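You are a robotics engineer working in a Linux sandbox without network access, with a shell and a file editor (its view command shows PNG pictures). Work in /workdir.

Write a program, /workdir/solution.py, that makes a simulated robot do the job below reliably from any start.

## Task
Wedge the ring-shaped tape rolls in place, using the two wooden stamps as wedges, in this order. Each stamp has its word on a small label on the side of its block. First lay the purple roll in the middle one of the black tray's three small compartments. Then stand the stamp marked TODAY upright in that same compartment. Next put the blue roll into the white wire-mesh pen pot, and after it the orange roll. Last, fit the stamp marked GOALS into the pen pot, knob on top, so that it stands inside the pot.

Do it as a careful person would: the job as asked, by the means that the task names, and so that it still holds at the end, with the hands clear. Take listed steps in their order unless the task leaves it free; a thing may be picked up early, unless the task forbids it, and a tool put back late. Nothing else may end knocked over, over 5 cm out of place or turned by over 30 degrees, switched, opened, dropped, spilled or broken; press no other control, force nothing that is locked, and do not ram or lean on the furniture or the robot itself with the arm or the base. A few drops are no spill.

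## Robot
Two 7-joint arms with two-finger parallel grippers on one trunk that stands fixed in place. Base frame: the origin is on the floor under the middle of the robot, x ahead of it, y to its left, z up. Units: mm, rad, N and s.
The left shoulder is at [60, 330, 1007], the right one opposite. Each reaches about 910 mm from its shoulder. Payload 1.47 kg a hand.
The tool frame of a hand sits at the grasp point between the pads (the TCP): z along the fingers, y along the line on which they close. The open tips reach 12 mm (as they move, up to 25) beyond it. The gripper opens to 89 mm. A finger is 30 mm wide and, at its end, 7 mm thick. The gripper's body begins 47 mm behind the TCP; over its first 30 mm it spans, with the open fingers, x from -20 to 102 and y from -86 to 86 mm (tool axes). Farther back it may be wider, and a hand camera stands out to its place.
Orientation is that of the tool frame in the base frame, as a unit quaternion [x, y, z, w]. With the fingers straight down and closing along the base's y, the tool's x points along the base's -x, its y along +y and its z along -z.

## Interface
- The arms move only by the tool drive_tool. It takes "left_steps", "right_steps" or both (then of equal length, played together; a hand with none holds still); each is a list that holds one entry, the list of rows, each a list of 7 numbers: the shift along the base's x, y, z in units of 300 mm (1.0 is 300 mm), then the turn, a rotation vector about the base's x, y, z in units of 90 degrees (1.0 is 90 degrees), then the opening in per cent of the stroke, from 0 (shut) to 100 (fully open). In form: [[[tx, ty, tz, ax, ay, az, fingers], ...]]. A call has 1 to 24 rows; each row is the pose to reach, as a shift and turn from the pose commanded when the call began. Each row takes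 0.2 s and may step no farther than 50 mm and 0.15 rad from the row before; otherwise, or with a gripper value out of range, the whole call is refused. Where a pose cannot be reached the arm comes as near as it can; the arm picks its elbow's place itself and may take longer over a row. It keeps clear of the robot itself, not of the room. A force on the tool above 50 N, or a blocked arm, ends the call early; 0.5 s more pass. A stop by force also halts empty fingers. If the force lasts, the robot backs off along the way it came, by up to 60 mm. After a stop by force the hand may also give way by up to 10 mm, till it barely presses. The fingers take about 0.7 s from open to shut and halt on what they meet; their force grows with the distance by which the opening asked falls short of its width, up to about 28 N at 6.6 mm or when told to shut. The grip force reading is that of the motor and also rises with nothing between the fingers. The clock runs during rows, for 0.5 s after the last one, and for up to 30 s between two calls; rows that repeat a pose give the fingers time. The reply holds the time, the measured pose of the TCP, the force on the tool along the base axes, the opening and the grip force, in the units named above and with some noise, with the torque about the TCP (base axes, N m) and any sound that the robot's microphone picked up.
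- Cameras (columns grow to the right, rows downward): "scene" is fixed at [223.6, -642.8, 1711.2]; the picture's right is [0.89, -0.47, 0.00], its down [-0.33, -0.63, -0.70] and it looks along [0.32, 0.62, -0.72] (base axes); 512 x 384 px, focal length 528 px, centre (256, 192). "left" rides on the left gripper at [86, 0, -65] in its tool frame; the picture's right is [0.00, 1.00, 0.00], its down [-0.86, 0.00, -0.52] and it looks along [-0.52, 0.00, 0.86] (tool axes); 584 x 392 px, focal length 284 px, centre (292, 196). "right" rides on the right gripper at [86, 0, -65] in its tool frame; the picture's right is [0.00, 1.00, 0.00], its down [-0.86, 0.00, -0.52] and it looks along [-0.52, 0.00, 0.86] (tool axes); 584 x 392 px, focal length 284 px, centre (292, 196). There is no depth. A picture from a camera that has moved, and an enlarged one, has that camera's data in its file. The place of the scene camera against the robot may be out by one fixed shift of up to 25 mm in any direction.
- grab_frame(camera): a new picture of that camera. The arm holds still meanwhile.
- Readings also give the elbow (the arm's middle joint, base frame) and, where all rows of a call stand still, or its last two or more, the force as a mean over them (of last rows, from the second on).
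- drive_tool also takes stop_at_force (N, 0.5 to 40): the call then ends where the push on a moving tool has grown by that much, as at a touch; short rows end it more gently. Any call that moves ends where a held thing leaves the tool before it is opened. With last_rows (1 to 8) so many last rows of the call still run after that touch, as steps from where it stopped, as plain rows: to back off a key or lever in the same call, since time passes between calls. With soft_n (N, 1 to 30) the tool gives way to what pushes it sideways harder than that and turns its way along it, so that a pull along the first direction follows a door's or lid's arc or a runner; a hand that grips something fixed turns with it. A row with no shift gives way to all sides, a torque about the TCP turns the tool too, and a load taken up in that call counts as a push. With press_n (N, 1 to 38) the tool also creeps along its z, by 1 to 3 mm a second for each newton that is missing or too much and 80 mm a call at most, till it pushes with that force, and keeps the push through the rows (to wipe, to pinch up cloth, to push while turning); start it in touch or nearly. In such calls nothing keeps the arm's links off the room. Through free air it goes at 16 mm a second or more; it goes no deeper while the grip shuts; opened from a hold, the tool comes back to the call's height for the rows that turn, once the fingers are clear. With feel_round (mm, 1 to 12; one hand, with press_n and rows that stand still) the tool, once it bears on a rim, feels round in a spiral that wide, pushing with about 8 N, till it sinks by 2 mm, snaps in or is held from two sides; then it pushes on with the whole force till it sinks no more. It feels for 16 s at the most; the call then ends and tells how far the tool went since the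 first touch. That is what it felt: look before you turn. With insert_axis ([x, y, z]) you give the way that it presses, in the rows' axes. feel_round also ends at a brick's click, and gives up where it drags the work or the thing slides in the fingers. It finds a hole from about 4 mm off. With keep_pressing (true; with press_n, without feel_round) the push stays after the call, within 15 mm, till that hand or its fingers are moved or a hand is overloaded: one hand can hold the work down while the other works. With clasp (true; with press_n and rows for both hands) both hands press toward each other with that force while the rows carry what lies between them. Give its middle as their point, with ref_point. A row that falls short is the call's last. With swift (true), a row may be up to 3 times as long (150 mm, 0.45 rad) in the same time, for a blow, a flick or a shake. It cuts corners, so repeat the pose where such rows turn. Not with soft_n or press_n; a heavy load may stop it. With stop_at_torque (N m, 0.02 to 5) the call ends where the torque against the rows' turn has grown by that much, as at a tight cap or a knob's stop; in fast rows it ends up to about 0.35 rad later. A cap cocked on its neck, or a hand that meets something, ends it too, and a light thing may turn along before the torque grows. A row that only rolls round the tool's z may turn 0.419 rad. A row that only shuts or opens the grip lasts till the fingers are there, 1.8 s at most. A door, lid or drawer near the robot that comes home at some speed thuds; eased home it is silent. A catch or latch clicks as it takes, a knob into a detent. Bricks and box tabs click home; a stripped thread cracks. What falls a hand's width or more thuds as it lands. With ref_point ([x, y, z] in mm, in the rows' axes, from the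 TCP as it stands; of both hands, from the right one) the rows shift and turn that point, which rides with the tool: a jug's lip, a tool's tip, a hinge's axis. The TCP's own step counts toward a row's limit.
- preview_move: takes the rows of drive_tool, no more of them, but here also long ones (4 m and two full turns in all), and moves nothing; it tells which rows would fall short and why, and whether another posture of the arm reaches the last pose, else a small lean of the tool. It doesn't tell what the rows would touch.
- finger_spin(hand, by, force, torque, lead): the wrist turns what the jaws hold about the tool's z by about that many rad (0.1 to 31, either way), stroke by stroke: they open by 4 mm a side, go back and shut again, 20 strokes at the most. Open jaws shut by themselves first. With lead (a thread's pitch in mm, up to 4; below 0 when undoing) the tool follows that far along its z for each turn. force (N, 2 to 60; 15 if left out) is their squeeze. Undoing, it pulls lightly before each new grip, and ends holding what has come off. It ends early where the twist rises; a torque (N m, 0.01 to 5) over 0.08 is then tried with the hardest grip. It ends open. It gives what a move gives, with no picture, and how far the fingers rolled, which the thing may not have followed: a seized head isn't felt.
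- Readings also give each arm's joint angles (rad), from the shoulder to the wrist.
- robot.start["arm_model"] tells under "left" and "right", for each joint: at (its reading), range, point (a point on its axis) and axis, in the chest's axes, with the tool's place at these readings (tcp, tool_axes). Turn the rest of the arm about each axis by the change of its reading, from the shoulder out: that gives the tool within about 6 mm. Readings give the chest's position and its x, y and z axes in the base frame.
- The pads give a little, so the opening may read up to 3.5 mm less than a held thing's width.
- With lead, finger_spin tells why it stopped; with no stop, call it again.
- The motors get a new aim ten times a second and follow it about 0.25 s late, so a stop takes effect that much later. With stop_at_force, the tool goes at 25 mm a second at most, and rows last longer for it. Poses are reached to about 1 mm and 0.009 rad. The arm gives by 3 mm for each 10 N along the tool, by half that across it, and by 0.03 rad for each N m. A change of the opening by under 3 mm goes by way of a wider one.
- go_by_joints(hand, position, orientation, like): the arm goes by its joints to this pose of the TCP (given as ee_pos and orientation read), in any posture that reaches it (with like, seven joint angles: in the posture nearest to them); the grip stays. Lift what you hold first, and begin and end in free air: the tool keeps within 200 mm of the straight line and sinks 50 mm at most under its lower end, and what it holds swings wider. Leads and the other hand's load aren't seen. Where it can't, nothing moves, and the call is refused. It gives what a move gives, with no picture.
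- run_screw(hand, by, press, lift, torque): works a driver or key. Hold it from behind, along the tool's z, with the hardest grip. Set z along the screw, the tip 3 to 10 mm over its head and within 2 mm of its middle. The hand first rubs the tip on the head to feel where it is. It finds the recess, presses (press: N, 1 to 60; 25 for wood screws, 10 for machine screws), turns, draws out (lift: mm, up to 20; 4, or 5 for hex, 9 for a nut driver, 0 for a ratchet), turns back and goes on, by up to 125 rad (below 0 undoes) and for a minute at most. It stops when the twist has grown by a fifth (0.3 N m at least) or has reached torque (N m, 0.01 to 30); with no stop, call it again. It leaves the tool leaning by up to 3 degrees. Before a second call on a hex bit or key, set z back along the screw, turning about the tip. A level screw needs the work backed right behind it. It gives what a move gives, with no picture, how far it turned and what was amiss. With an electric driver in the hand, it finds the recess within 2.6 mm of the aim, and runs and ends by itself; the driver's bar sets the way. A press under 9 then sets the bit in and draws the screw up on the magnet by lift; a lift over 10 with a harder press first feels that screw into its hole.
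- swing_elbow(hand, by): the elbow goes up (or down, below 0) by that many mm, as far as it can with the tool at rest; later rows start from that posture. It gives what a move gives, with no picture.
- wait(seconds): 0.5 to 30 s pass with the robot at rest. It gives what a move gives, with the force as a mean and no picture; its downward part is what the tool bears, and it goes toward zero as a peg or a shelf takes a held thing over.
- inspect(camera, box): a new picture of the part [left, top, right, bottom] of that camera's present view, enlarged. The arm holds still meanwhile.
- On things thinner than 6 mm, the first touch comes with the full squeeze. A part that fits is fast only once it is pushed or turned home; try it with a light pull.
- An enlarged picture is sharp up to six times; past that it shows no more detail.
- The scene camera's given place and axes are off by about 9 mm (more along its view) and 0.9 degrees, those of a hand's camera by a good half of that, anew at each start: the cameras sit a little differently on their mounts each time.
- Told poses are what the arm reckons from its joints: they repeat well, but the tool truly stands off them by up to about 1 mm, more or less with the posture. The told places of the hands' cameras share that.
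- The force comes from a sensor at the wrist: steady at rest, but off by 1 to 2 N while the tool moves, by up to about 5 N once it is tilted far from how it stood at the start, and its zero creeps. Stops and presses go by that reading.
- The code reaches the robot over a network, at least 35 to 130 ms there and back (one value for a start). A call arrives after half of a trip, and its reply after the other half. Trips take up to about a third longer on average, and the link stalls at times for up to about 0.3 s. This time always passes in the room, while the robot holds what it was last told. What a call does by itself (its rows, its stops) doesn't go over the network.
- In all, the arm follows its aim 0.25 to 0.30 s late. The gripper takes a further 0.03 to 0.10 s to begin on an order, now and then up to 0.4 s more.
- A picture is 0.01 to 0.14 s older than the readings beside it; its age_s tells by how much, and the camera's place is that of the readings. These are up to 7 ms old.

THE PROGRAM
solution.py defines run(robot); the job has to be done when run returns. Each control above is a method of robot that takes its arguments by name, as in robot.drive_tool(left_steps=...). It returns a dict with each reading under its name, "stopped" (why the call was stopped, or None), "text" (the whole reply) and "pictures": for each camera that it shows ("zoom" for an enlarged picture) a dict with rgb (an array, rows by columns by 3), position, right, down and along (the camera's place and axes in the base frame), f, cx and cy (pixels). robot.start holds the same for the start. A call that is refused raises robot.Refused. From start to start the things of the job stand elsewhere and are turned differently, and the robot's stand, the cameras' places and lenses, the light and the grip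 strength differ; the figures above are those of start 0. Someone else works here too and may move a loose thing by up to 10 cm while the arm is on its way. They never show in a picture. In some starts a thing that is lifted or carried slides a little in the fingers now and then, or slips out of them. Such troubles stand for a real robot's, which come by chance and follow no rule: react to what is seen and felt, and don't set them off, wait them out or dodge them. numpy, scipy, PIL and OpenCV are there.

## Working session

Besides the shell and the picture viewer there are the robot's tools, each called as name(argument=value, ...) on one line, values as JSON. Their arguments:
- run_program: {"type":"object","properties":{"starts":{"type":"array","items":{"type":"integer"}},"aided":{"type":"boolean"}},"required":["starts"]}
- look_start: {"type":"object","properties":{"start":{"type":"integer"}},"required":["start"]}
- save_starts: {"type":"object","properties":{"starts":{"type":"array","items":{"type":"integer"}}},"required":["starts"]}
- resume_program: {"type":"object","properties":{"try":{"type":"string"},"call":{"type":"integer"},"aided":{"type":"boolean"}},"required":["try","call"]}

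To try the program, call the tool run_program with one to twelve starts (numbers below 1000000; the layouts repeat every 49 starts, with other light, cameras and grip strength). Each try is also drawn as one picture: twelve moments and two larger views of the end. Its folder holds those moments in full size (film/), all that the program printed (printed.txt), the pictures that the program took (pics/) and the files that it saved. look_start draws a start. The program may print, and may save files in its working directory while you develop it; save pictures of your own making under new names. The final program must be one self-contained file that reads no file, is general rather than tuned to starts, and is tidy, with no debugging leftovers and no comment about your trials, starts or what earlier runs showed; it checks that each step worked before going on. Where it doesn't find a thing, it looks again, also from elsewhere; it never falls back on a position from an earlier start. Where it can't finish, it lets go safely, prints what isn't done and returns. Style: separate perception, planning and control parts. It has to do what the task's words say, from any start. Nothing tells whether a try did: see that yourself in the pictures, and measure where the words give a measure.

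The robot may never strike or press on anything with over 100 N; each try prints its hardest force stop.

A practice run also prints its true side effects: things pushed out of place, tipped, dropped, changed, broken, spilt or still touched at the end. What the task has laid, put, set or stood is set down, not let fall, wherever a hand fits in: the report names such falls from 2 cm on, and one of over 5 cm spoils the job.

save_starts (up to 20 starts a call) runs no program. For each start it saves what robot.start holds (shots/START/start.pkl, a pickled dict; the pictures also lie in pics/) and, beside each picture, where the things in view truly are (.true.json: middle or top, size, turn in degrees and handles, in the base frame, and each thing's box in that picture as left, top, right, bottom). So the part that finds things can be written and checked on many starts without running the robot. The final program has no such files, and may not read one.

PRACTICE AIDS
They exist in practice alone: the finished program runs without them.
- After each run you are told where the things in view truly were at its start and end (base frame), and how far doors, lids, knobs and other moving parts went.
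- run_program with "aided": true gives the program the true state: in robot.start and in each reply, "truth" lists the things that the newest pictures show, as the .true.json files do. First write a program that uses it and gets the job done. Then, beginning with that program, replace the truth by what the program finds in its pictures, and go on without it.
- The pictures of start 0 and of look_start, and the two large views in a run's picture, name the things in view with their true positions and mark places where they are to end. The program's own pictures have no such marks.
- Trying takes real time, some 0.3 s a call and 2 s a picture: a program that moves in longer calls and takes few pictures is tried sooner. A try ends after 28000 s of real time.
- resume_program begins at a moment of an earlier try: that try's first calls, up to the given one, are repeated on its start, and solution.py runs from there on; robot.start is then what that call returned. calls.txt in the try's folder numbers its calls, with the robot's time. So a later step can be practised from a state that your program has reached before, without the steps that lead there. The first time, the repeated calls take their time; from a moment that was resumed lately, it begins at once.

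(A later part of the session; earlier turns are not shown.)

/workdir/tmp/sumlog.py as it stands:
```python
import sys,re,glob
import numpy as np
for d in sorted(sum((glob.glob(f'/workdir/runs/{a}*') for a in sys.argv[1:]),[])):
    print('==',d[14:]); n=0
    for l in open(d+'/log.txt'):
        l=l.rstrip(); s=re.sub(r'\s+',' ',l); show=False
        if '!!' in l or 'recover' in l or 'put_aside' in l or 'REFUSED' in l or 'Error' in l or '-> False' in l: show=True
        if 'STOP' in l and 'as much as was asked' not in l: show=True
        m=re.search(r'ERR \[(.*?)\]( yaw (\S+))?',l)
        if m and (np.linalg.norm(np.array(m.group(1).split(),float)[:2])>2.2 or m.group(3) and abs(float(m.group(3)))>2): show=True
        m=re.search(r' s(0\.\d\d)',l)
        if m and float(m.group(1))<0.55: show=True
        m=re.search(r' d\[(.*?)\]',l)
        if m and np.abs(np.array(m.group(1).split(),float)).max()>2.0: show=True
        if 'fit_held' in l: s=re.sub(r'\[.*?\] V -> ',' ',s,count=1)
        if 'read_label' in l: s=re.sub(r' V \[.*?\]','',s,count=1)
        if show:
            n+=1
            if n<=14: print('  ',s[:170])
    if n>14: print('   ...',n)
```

```bash
cd /workdir; sed -i "s/ or 'read_label' in l: show/: show/" tmp/sumlog.py; python3 tmp/sumlog.py 013
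```

```text
== 013_start10
    235.8 c116 = fit_held stamp [559.6 51.6 779.6 y15.6 t1.8] s0.79 d[-2.5 0. -2.5 0.1 1.8 -0.3] ERR [-2.6 0.8 -2.4] yaw -0.4
    236.9 c118 = fit_held stamp [559.3 49.8 775.8 y15.1 t0.3] s0.81 d[0. 0. 0. 0. 0. 0.] ERR [-2.5 0.6 -3.2] yaw 0.1
== 013_start11
    90.9 c47 = track GOALS (V) -> True [671.8 -490.6 749.9 y172.1 t0.0] s0.77 ERR [-0.2 -2.6 -0.1] yaw 0.1
    111.6 c61 . drive r 19 [658.9 -311.8 885.8 y-36 l-0 r-0] w 0.0 F [0.0, 1.4, -0.4] STOP stopped in row 12 (right hand): the held thing left the tool; the commanded pose i
    111.6 c61 !! Trouble the TODAY thing slipped out
    111.6 c61 > recover TODAY ([ 671.7 -487.5 855.4])
    127.3 c67 = track TODAY (V) -> True [671.3 -397.8 750.0 y11.6 t0.0] s0.80 ERR [ 0.3 -2.8 -0. ] yaw -0.4
    259.1 c136 = fit_held stamp [508.5 109.5 779.5 y119.8 t1.0] s0.80 d[-0. -0. -2.1 -0.2 -0.9 0.1] ERR [ 1.2 -0.7 -0.6] yaw -0.2
    311.3 c156 REFUSED go_by_joints it found no way there; nothing moved
    313.1 c159 REFUSED go_by_joints it found no way there; nothing moved
    314.8 c162 REFUSED go_by_joints it found no way there; nothing moved
    314.8 c163 !! Trouble the arm does not get there
    314.8 c163 > put_aside left
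    317.4 c165 = fit_held stamp [609.5 139.9 774.8 y134.6 t2.4] s0.81 d[-3.1 -0. -1.4 -0.5 2.2 -0.1] ERR [ 0. -0.3 -2.2] yaw -1.4
    321.7 c167 . drive l 5 [604.7 141.9 1018.6 y28 l51 r-0] w 0.0 F [-2.8, -2.2, 0.5] STOP stopped in row 5 (left hand): the held thing left the tool; the commanded pose is 
    321.7 c167 !! Trouble the GOALS thing slipped out
   ... 15
== 013_start12
    222.1 c110 !! Trouble the GOALS thing slipped out
    222.1 c110 > recover GOALS ([ 388.6 -591. 856.4])
    227.7 c114 !! Hopeless the GOALS thing or its place is out of reach
== 013_start13
== 013_start14
    183.2 c97 . drive l 20 [628.5 296.2 919.8 y-15 l0 r0] w 0.0 F [0.1, -1.0, -1.5] STOP stopped in row 16 (left hand): the held thing left the tool; the commanded pose is n
    183.2 c97 !! Trouble the orange thing slipped out
    183.2 c97 > recover orange ([472.4 430.1 800.5])
    195.8 c107 = fit_held orange [560.9 370.5 795.9 y-0.4 t0.4] s0.80 d[-0.4 -0.1 -2.1 -0.1 -0.2 -0. ] ERR [-1.1 -0.5 -1.1]
    235.9 c127 = fit_held stamp [687.8 199.7 862.4 y119.4 t3.6] s0.75 d[-3.8 -0.1 -4.9 -0.4 3.4 0.3] ERR [-0.8 -0.1 0.4] yaw -0.6
    235.9 c127 > put_aside right
    279.2 c147 = fit_held stamp [691.9 201.0 854.3 y120.0 t1.0] s0.62 d[-0.8 0.3 6.5 -1.1 -0.1 0.3] ERR [-1.1 -0.3 -0.8] yaw 0.0 cpu 1.1
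== 013_start15
== 013_start2
    134.1 c70 = track tray (V) -> True [691.2 -21.9 750.1 y153.0 t0.0] s0.87 ERR [-1.4 1.7 0.1] yaw 0.0
    233.2 c124 = track pot (V) -> True [660.8 290.3 750.1 y-0.0 t0.0] s0.74 ERR [-2.2 0.3 0.3]
== 013_start4
== 013_start5
    194.5 c96 REFUSED go_by_joints it found no way there; nothing moved
    196.5 c99 REFUSED go_by_joints it found no way there; nothing moved
    198.2 c102 REFUSED go_by_joints it found no way there; nothing moved
    198.2 c103 !! Trouble the arm does not get there
    198.2 c103 > put_aside left
== 013_start6
    73.8 c36 = fit_held purple [733.9 28.4 794.8 y12.2 t2.2] s0.89 d[-2.5 0.1 2.2 -0.1 -2.5 -0. ] ERR [ 0.2 0.6 -0.2]
    130.9 c67 = fit_held stamp [771.4 17.3 798.4 y71.0 t1.8] s0.73 d[-2.5 0.1 -3.8 -2.1 0.6 0.3] ERR [-1.9 0.3 -0.6] yaw -1.0
    219.7 c119 . drive r 23 [652.1 -312.7 973.1 y-3 l44 r-0] w 0.0 F [1.3, -0.1, -1.2] STOP stopped in row 15 (right hand): the held thing left the tool; the commanded pose 
    219.7 c119 !! Trouble the GOALS thing slipped out
    219.7 c119 > recover GOALS ([ 557.1 -448.3 854.9])
    226.9 c123 = search GOALS (V,V) ([ 488.6 -483. ],[ 828.6 -143. ]) -> False [658.2 -312.9 893.8 y116.9 t0.4] ERR [ 86.5 204.1 167.8] yaw -23.1
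    232.8 c125 = search GOALS (V,V,V) ([ 488.6 -483. ],[ 828.6 -143. ]) -> False [658.2 -312.9 893.8 y116.9 t0.4] ERR [ 86.5 204.1 167.8] yaw -23.1
    238.4 c129 !! Hopeless the GOALS thing or its place is out of reach
== 013_start7
    95.6 c47 = track TODAY (V) -> True [585.2 -463.4 749.9 y141.4 t0.0] s0.80 ERR [-0.8 -2.4 -0.1] yaw -0.6
    117.7 c60 = fit_held stamp [650.1 20.1 797.8 y-76.8 t0.1] s0.82 d[0. 0. 0. 0. 0. 0.] ERR [ 1. -2. -0.2] yaw 0.2
== 013_start8
    216.7 c116 = fit_held stamp [516.8 360.5 860.2 y-165.8 t2.2] s0.80 d[-1. 0.1 -2.3 -0.3 2.3 0.6] ERR [ 0.3 0. -0.8] yaw -0.8
```

```bash
cd /workdir && ls dev tmp runs | head -150 && wc -l dev/*.py
```

```text
dev:
data.py
p0_head.py
p1_view.py
p2_shapes.py
p3_fit.py
p4_find.py
p5_plan.py
p6_control.py
x1.py
x2.py
x3.py
x4.py
x5.py
x6.py
xlib.py
z_debug.py

runs:
003_start1
004_start20
005_start20
006_start20
006_start9
007_start0
007_start11
007_start13
007_start25
007_start28
007_start3
007_start31
007_start35
007_start36
007_start39
007_start4
007_start6
008_start20
009_start20
009_start3
010_start0
010_start1
010_start25
010_start3
010_start31
010_start9
011_start20
012_start20
013_start10
013_start11
013_start12
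013_start13
013_start14
013_start15
013_start2
013_start4
013_start5
013_start6
013_start7
013_start8

tmp:
_all.py
cam0.pkl
cam11.pkl
cam13.pkl
cam25.pkl
cam28.pkl
cam3.pkl
cam31.pkl
cam35.pkl
cam36.pkl
cam39.pkl
cam4.pkl
cam6.pkl
e1.py
e2.py
e3.py
ed.py
log.py
m0.png
m12.png
m24.png
m36.png
mont.py
mount0.pkl
mount11.pkl
mount13.pkl
mount25.pkl
mount28.pkl
mount3.pkl
mount31.pkl
mount35.pkl
mount36.pkl
mount39.pkl
mount4.pkl
mount6.pkl
scene0.pkl
scene11.pkl
scene13.pkl
scene25.pkl
scene28.pkl
scene3.pkl
scene31.pkl
scene35.pkl
scene36.pkl
scene39.pkl
scene4.pkl
scene6.pkl
sheet.py
sumlog.py
t1.py
t10.py
t11.py
t12.py
t13.py
t2.py
t3.py
t4.py
t5.py
t6.py
t7.py
t8.py
t9.py
truth.py
tune.py
u1.py
u2.py
u3.py
u4.py
v.png
v1.png
    41 dev/data.py
   126 dev/p0_head.py
    98 dev/p1_view.py
   213 dev/p2_shapes.py
   143 dev/p3_fit.py
   340 dev/p4_find.py
   439 dev/p5_plan.py
   452 dev/p6_control.py
    38 dev/x1.py
    47 dev/x2.py
    32 dev/x3.py
    29 dev/x4.py
    11 dev/x5.py
    17 dev/x6.py
   142 dev/xlib.py
   105 dev/z_debug.py
  2273 total
```

```bash
cd /workdir && cat dev/p0_head.py dev/p1_view.py dev/p2_shapes.py
```

```text
"""Wedge three tape rolls in place with two stamps.

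The program has three parts: perception (cameras, models of the things and their
fitting), planning (reach, clearance, grasps, viewpoints) and control (motions,
skills and the job).  Lengths are in mm; a pose is a 4 x 4 matrix in the base frame.
"""
import itertools
from dataclasses import dataclass

import cv2
import numpy as np
from scipy import ndimage
from scipy.spatial.transform import Rotation

# ======================================================================================
# Shapes and poses
# ======================================================================================

HANDS = ("left", "right")
UP = np.array([0.0, 0.0, 1.0])
DESK_HEIGHT = 750.0                                  # usual height; it is measured anyway
DESK_AREA = ((180.0, -820.0), (1080.0, 760.0))       # the part of the room that is searched
FULL_OPENING = 88.9


def pose(position=(0.0, 0.0, 0.0), rotation=None):
    result = np.eye(4)
    result[:3, 3] = position
    if rotation is not None:
        result[:3, :3] = rotation
    return result


def turn(rotation_vector):
    """Rotation matrix of a rotation vector (rad)."""
    return cv2.Rodrigues(np.asarray(rotation_vector, float))[0]


def turn_between(first, second):
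    """Rotation vector that takes the first pose's axes to the second's."""
    return Rotation.from_matrix(second[:3, :3] @ first[:3, :3].T).as_rotvec()


def yawed(degrees):
    return turn(UP * np.radians(degrees))


def hand_axes(yaw, lean):
    """Tool axes with the camera's side toward yaw and the fingers leaning that way (degrees)."""
    return yawed(yaw) @ turn([0.0, -np.radians(lean), 0.0]) @ np.diag([1.0, -1.0, -1.0])


def inverse(frame):
    return pose(-frame[:3, :3].T @ frame[:3, 3], frame[:3, :3].T)


def apply(frame, points):
    return np.asarray(points, float) @ frame[:3, :3].T + frame[:3, 3]


def shifted(frames, shift):
    result = np.array(frames, float)
    result[..., :3, 3] += shift
    return result


def unit(vectors):
    return vectors / np.maximum(np.linalg.norm(vectors, axis=-1, keepdims=True), 1e-9)


def heading(vector):
    return float(np.degrees(np.arctan2(vector[1], vector[0])))


def wrapped(degrees, period=360.0):
    return (degrees + period / 2) % period - period / 2


def tilt(frame):
    """Angle in degrees between a pose's z axis and the vertical."""
    return float(np.degrees(np.arccos(np.clip(frame[2, 2], -1.0, 1.0))))


def distance(first, second):
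    """Level distance between two poses."""
    return float(np.linalg.norm(first[:2, 3] - second[:2, 3]))


def spun(frame, step=15.0):
    """A pose in all its turns about its own z axis."""
    return np.array([frame @ pose(rotation=yawed(yaw)) for yaw in np.arange(0.0, 360.0, step)])


def square_around(point, half):
    return point[:2] - half, point[:2] + half


def circle(radius, height, count):
    angles = np.linspace(0.0, 2 * np.pi, count, endpoint=False)
    return np.stack([radius * np.cos(angles), radius * np.sin(angles), np.full(count, height)], 1)


def box_corners(low, high):
    return np.array(list(itertools.product(*zip(low, high))), float)


def box_wires(low, high, spacing):
    """Points along the twelve edges of a box."""
    ticks = [np.linspace(a, b, int(np.ceil((b - a) / spacing)) + 1) for a, b in zip(low, high)]
    points = np.array(list(itertools.product(*ticks)))
    return points[((points == low) | (points == high)).sum(1) >= 2]


def fingertip(opening):
    """How far the tips reach beyond the TCP: the fingers swing forward as they close."""
    return np.sqrt(55.0 ** 2 - (opening / 2 - 9.0) ** 2) - 29.9


def finger_boxes(opening):
    """Plate, taper, backing, knuckle and links of both fingers as (low, high) in the tool frame."""
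    tip, pad = fingertip(opening), opening / 2
    parts = ((15.0, 0.0, 7.5, 0.0, 46.0), (8.5, 7.5, 10.5, 6.0, 12.0), (8.5, 7.5, 13.5, 12.0, 40.0),
             (13.0, 2.0, 20.0, 38.0, 56.0), (13.0, 0.0, 33.0, 52.0, 70.0), (8.0, 20.0, 46.0, 66.0, 100.0))
    return [((-half, min(side * (pad + near), side * (pad + far)), tip - back),
             (half, max(side * (pad + near), side * (pad + far)), tip - front))
            for side in (-1, 1) for half, near, far, front, back in parts]


# ======================================================================================
# Perception: pictures and cameras
# ======================================================================================

CHANNELS = np.array([[0.33, 0.34, 0.33], [1.3, -1.3, 0.0], [0.0, 1.3, -1.3]], np.float32)   # brightness, two hues


class Camera:
    """A hand camera: its told seat on the tool, the measured error of that, and its colour cast."""

    def __init__(self, picture, tool):
        axes = np.stack([picture["right"], picture["down"], picture["along"]], 1)
        self.seat = inverse(tool) @ pose(picture["position"], Rotation.from_matrix(axes).as_matrix())
        self.size = np.array(np.shape(picture["rgb"])[1::-1])
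        self.mount = np.eye(4)
        self.cast = np.zeros(3, np.float32)


class View:
    """One picture of a hand camera, with the pose and opening of that hand."""

    def __init__(self, picture, camera, tool, opening):
        self.camera, self.tool, self.opening, self.told = camera, tool, opening, tool @ camera.seat
        self.colour = cv2.GaussianBlur(np.asarray(picture["rgb"], np.float32) + 12.0, (0, 0), 0.7)
        self.focal = float(picture["f"])
        self.centre = np.array([picture["cx"], picture["cy"]], float) - 0.5
        self.size = np.array(self.colour.shape[1::-1])
        self.align()

    def align(self):
        """Take over the camera's present mount, and mark the fingers as blocking the view."""
        frame = self.told @ self.camera.mount
        self.eye, self.axes = frame[:3, 3], frame[:3, :3]
        self.clear = np.ones(self.colour.shape[:2], np.uint8)
        for low, high in finger_boxes(self.opening):
            self.hide(apply(self.tool, box_corners(np.subtract(low, 1.0), np.add(high, 1.0))))

    def hide(self, points):
        """Mark the convex body spanned by these points as blocking the view."""
        self.clear[self.outline_mask(points) > 0] = 0

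    def outline_mask(self, points):
        mask = np.zeros(self.clear.shape, np.uint8)
        pixels = self.project(points)
        pixels = pixels[np.abs(pixels).max(1) < 2e4]
        if len(pixels) > 2:
            cv2.fillConvexPoly(mask, cv2.convexHull(np.round(pixels).astype(np.int32)), 1)
        return mask

    def project(self, points):
        local = (np.asarray(points, float) - self.eye) @ self.axes
        depth = local[..., 2:]
        return np.where(depth > 5.0, self.centre + self.focal * local[..., :2] / np.maximum(depth, 5.0), -1e5)

    def sample(self, image, pixels, interpolation=cv2.INTER_LINEAR):
        """Values of an image at any array of pixels; zero outside the picture."""
        flat = pixels.reshape(-1, 2).astype(np.float32)
        padded = np.zeros((-(-max(len(flat), 1) // 1024) * 1024, 2), np.float32)
        padded[:len(flat)] = flat
        values = cv2.remap(image, padded.reshape(-1, 1024, 2), None, interpolation)
        return values.reshape(len(padded), -1)[:len(flat)].reshape(pixels.shape[:-1] + image.shape[2:])

    def tints(self, pixels):
        """Log brightness and two log hues at these pixels, without the camera's cast."""
        return np.log(np.maximum(self.sample(self.colour, pixels), 12.0)) @ CHANNELS.T - self.camera.cast

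    def unblocked(self, pixels):
        inside = ((pixels >= 1) & (pixels <= self.size - 2)).all(-1)
        return inside & (self.sample(self.clear, pixels, cv2.INTER_NEAREST) > 0)

    def sees(self, points):
        return self.unblocked(self.project(points))

    def plan_view(self, grid, height):
        """Tints on a level plane as seen from straight above, and where they are known."""
        pixels = self.project(grid.points(height))
        return self.tints(pixels), self.unblocked(pixels)


class Grid:
    """Square cells over a level rectangle; rows run along x and columns along y."""

    def __init__(self, low, high, cell):
        self.low, self.cell = np.array(low, float), cell
        self.shape = tuple(np.ceil((np.array(high) - self.low) / cell).astype(int) + 1)

    def place(self, index):
        return self.low + np.asarray(index) * self.cell

    def index(self, points):
        cells = np.round((np.asarray(points)[..., :2] - self.low) / self.cell).astype(int)
        return np.clip(cells[..., 0], 0, self.shape[0] - 1), np.clip(cells[..., 1], 0, self.shape[1] - 1)

    def points(self, height):
        places = self.place(np.moveaxis(np.indices(self.shape), 0, -1))
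        return np.dstack([places, np.full(self.shape, height)])


# ======================================================================================
# Perception: models of the things
# ======================================================================================
# A model has its origin at the middle of its underside.  It offers
#   edges(eye)  rows of (point, tangent, cue); a signed cue is read along (line of sight x tangent)
#   pattern     level edges by which it is searched for, at each of its yaws
#   rests       the other poses in which it may come to rest on a level floor
#   swatch      points that show its colour
#   solids      convex bodies that hide what lies behind them
#   prisms      upright bodies to keep clear of: (x, y, half x, half y, corner radius, wall, top)

ANY_STEP, BRIGHT_LINE, DARK_INSIDE, GREY_INSIDE = range(4)
SOLID = np.inf                                       # the wall of a prism that is not hollow


def edge_rows(points, tangents, cue=ANY_STEP):
    return np.column_stack([points, np.broadcast_to(tangents, points.shape), np.full(len(points), cue)])


def line_edge(start, end, spacing, cue=ANY_STEP):
    start, end = np.array(start, float), np.array(end, float)
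    count = max(2, int(np.linalg.norm(end - start) / spacing))
    return edge_rows(start + np.outer((np.arange(count) + 0.5) / count, end - start), unit(end - start), cue)


def circle_edge(radius, height, count):
    points = circle(radius, height, count)
    return edge_rows(points, unit(np.cross(UP, points)))


def rectangle_edge(half, height, corner, spacing, cue=ANY_STEP):
    """The four sides of a level rectangle without its corners."""
    (x, y), (u, v) = half, np.subtract(half, corner)
    sides = (((-u, -y), (u, -y)), ((x, -v), (x, v)), ((u, y), (-u, y)), ((-x, v), (-x, -v)))
    return np.vstack([line_edge((*start, height), (*end, height), spacing, cue) for start, end in sides])


def facing(edges, eye):
    """Which points of an upright round wall are turned toward the eye."""
    return np.sum(edges[:, :2] * (eye[:2] - edges[:, :2]), 1) > 0


class Fingers:
    """The outline of both fingers, in the tool frame."""

    PLATE, BACKING, PAD, TIP = (14.6, 7.6), (7.5, 14.0), (15.2, 0.1, -0.4), -1.05

    def __init__(self, opening):
        tip, pad, rows = fingertip(opening) + self.TIP, opening / 2, []
        (plate_x, plate_y), (back_x, back_y), (pad_x, pad_y, pad_z) = self.PLATE, self.BACKING, self.PAD
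        lines = (((back_x, back_y, -36), (back_x, back_y, -18)), ((plate_x, plate_y, -12), (plate_x, plate_y, -3)),
                 ((plate_x, plate_y - 1, 0), (plate_x, 3, 0)), ((10, pad_y, -pad_z), (-10, pad_y, -pad_z)),
                 ((-pad_x, pad_y, -7), (-pad_x, pad_y, -34)))
        for side in (-1, 1):
            for ends in lines:
                start, end = (np.add(ends, [0, pad, tip]) * [1, side, 1])[::side]
                rows.append(line_edge(start, end, 1.0 if abs(start[1] - end[1]) > 0 else 2.0, DARK_INSIDE))
        self.rows = np.vstack(rows)

    def edges(self, eye):
        return self.rows


class Roll:
    """A tape roll on a white core."""

    RADIUS, CORE = 21.0, 15.3

    def __init__(self, height):
        self.height, self.width = height, 2 * self.RADIUS
        self.middle = UP * height / 2
        self.pattern = np.vstack([circle_edge(self.RADIUS, height, 64), circle_edge(self.CORE, height, 64)])
        self.yaws = (0.0,)
        self.rests = [pose((0.0, height / 2, self.RADIUS), turn([np.pi / 2, 0.0, 0.0]))]
        self.swatch = circle(18.9, height, 24)
        self.solids = [np.vstack([circle(self.RADIUS, z, 16) for z in (0.0, height)])]
        self.prisms = [(0.0, 0.0, 0.0, 0.0, self.RADIUS, SOLID, height)]

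    def edges(self, eye):
        near, far = (self.height, 0.0) if eye[2] > self.height / 2 else (0.0, self.height)
        foot = circle_edge(self.RADIUS, far, 40)
        return np.vstack([circle_edge(self.RADIUS, near, 40), circle_edge(self.CORE, near, 32), foot[facing(foot, eye)]])


class Pot:
    """The wire-mesh pen pot."""

    RADIUS, INNER, HEIGHT, FLOOR = 41.0, 35.5, 98.4, 4.0
    RIM, RIM_HEIGHT, RIM_WIRE, FOOT = 39.5, 96.9, 1.45, 40.4

    def __init__(self):
        self.middle = UP * self.HEIGHT / 2
        self.pattern, self.yaws, self.rests = circle_edge(self.RIM, self.RIM_HEIGHT, 128), (0.0,), []
        self.swatch = circle(self.RIM, self.RIM_HEIGHT, 24)
        self.solids = [np.vstack([circle(self.RADIUS, z, 24) for z in (0.0, self.HEIGHT)])]
        self.prisms = [(0.0, 0.0, 0.0, 0.0, self.RADIUS, self.RADIUS - self.INNER, self.HEIGHT)]

    def edges(self, eye):
        rim, foot = circle_edge(self.RIM, self.RIM_HEIGHT, 60), circle_edge(self.FOOT, 0.5, 48)
        across = self.RIM_WIRE * unit(np.cross(rim[:, :3] - eye, rim[:, 3:6]))
        return np.vstack([edge_rows(rim[:, :3] + side * across, rim[:, 3:6]) for side in (-1, 1)]
                         + [foot[facing(foot, eye)]])


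class Tray:
    """The tray: two long compartments and, along its -y side, three small ones."""

    HALF, HEIGHT, FLOOR, LIP, OUTER_WALL = (150.0, 120.0), 35.0, 4.0, 33.0, 9.2
    LONG_WALLS, CROSS_WALL, WALL_HEIGHT, HALF_WALL = (-35.1, 42.5), 47.0, 30.8, 1.25
    CELL = np.array([0.0, -73.6, FLOOR])             # middle of the middle small compartment
    CELL_END = CROSS_WALL - HALF_WALL                # from there to either of its ends

    def __init__(self):
        (x, y), z = self.HALF, self.WALL_HEIGHT
        self.middle = UP * self.HEIGHT / 2
        self.pattern = np.vstack(
            [rectangle_edge(self.HALF, self.LIP, 14.0, 8.0, GREY_INSIDE)]
            + [line_edge((14 - x, at, z), (x - 14, at, z), 6.0, BRIGHT_LINE) for at in self.LONG_WALLS]
            + [line_edge((at, self.LONG_WALLS[0] - 5, z), (at, 14 - y, z), 2.5, BRIGHT_LINE)
               for at in (-self.CROSS_WALL, self.CROSS_WALL)])
        self.yaws, self.rests = np.arange(0.0, 360.0, 3.0), []
        self.swatch = circle(90.0, 20.0, 24)
        self.solids = [box_corners((-x, -y, 0.0), (x, y, self.HEIGHT))]
        self.prisms = ([(0.0, 0.0, x, y, 0.0, self.OUTER_WALL, self.HEIGHT), (0.0, 0.0, x, y, 0.0, SOLID, self.FLOOR)]
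                       + [(0.0, at, x, self.HALF_WALL, 0.0, SOLID, z) for at in self.LONG_WALLS]
                       + [(at, self.CELL[1], self.HALF_WALL, 38.0, 0.0, SOLID, z)
                          for at in (-self.CROSS_WALL, self.CROSS_WALL)])

    def edges(self, eye):
        return self.pattern


class Stamp:
    """A wooden stamp: a block with a pear-shaped knob."""

    HALF = np.array([31.0, 15.2])
    FOOT, SHOULDER, HEIGHT = 3.0, 16.0, 78.0         # the block lies between foot and shoulder
    KNOB, KNOB_RADIUS = 60.8, 15.9
    NECK, NECK_RADIUS = 32.0, 8.0

    def __init__(self):
        self.height, self.width = self.HEIGHT, 31.0
        self.middle = UP * self.KNOB
        heights = np.linspace(self.SHOULDER, self.KNOB, 9)
        self.balls = np.column_stack([heights, np.interp(heights, (self.NECK, self.KNOB),
                                                         (self.NECK_RADIUS, self.KNOB_RADIUS))])
        self.pattern = rectangle_edge(self.HALF, self.SHOULDER, 1.5, 1.5)
        self.yaws = np.arange(0.0, 180.0, 7.5)
        self.rests = [pose((0.0, 35.0, self.HALF[1]), turn([np.pi / 2, 0.0, 0.0])),
                      pose((-35.0, 0.0, 34.5), turn([0.0, np.radians(108.0), 0.0]))]
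        self.swatch = np.vstack([circle(7.0, self.KNOB, 12), circle(2.0, 40.0, 4),
                                 box_corners((-26, -9, self.SHOULDER), (26, 9, self.SHOULDER))])
        head = [circle(self.KNOB_RADIUS * np.cos(a), self.KNOB + self.KNOB_RADIUS * np.sin(a), 12)
                for a in np.radians((-30, 0, 35, 70))]
        self.solids = [box_corners((*-self.HALF, 0.0), (*self.HALF, self.SHOULDER)),
                       np.vstack(head + [circle(self.NECK_RADIUS, self.NECK, 12)]),
                       np.vstack([circle(self.NECK_RADIUS, z, 12) for z in (self.SHOULDER, self.NECK)])]
        self.prisms = [(0.0, 0.0, *self.HALF, 0.0, SOLID, self.SHOULDER),
                       (0.0, 0.0, 0.0, 0.0, self.KNOB_RADIUS, SOLID, self.HEIGHT)]

    def edges(self, eye):
        block = self.block_edges(eye)
        sight = unit(eye - block[:, :3])
        to_ball = np.outer(self.balls[:, 0], UP) - block[:, None, :3]
        along = np.maximum(np.einsum("nbi,ni->nb", to_ball, sight), 0.0)
        gap = np.linalg.norm(to_ball - along[..., None] * sight[:, None], axis=2)
        return np.vstack([block[(gap > self.balls[:, 1] + 1.0).all(1)], self.knob_edge(eye)])

    def block_edges(self, eye):
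        """The block's edges that part a face turned to the eye from one turned away."""
        low, high = np.array([*-self.HALF, self.FOOT]), np.array([*self.HALF, self.SHOULDER])
        bounds, seen, rows = (low, high), (eye < low, eye > high), [np.zeros((0, 7))]
        for axis, first, second in itertools.product(range(3), (0, 1), (0, 1)):
            i, j = (axis + 1) % 3, (axis + 2) % 3
            if seen[first][i] != seen[second][j]:
                start, end = low + 2.5, high - 2.5
                start[i] = end[i] = bounds[first][i] + (0.3 - 0.6 * first)
                start[j] = end[j] = bounds[second][j] + (0.3 - 0.6 * second)
                rows.append(line_edge(start, end, 2.5))
        return np.vstack(rows)

    def knob_edge(self, eye):
        """The outline of the knob's round head."""
        to_eye = eye - self.middle
        ratio, sight = self.KNOB_RADIUS / np.linalg.norm(to_eye), unit(to_eye)
        first = unit(np.cross(sight, np.eye(3)[np.argmin(np.abs(sight))]))
        around = circle(1.0, 0.0, 40) @ np.array([first, np.cross(sight, first), sight])
        normals = around * np.sqrt(max(1 - ratio ** 2, 0.0)) + sight * ratio
        rows = edge_rows(self.middle + self.KNOB_RADIUS * normals, np.cross(sight, around))
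        return rows[normals[:, 2] > -0.25]


SHAPES = {"tray": Tray(), "pot": Pot(), "purple": Roll(20.0), "blue": Roll(15.0), "orange": Roll(10.0),
          "stamp": Stamp()}


@dataclass(eq=False)
class Thing:
    kind: str
    pose: np.ndarray

    @property
    def shape(self):
        return SHAPES[self.kind]

    @property
    def middle(self):
        return apply(self.pose, self.shape.middle)

    def solids(self):
        return [apply(self.pose, solid) for solid in self.shape.solids]
```

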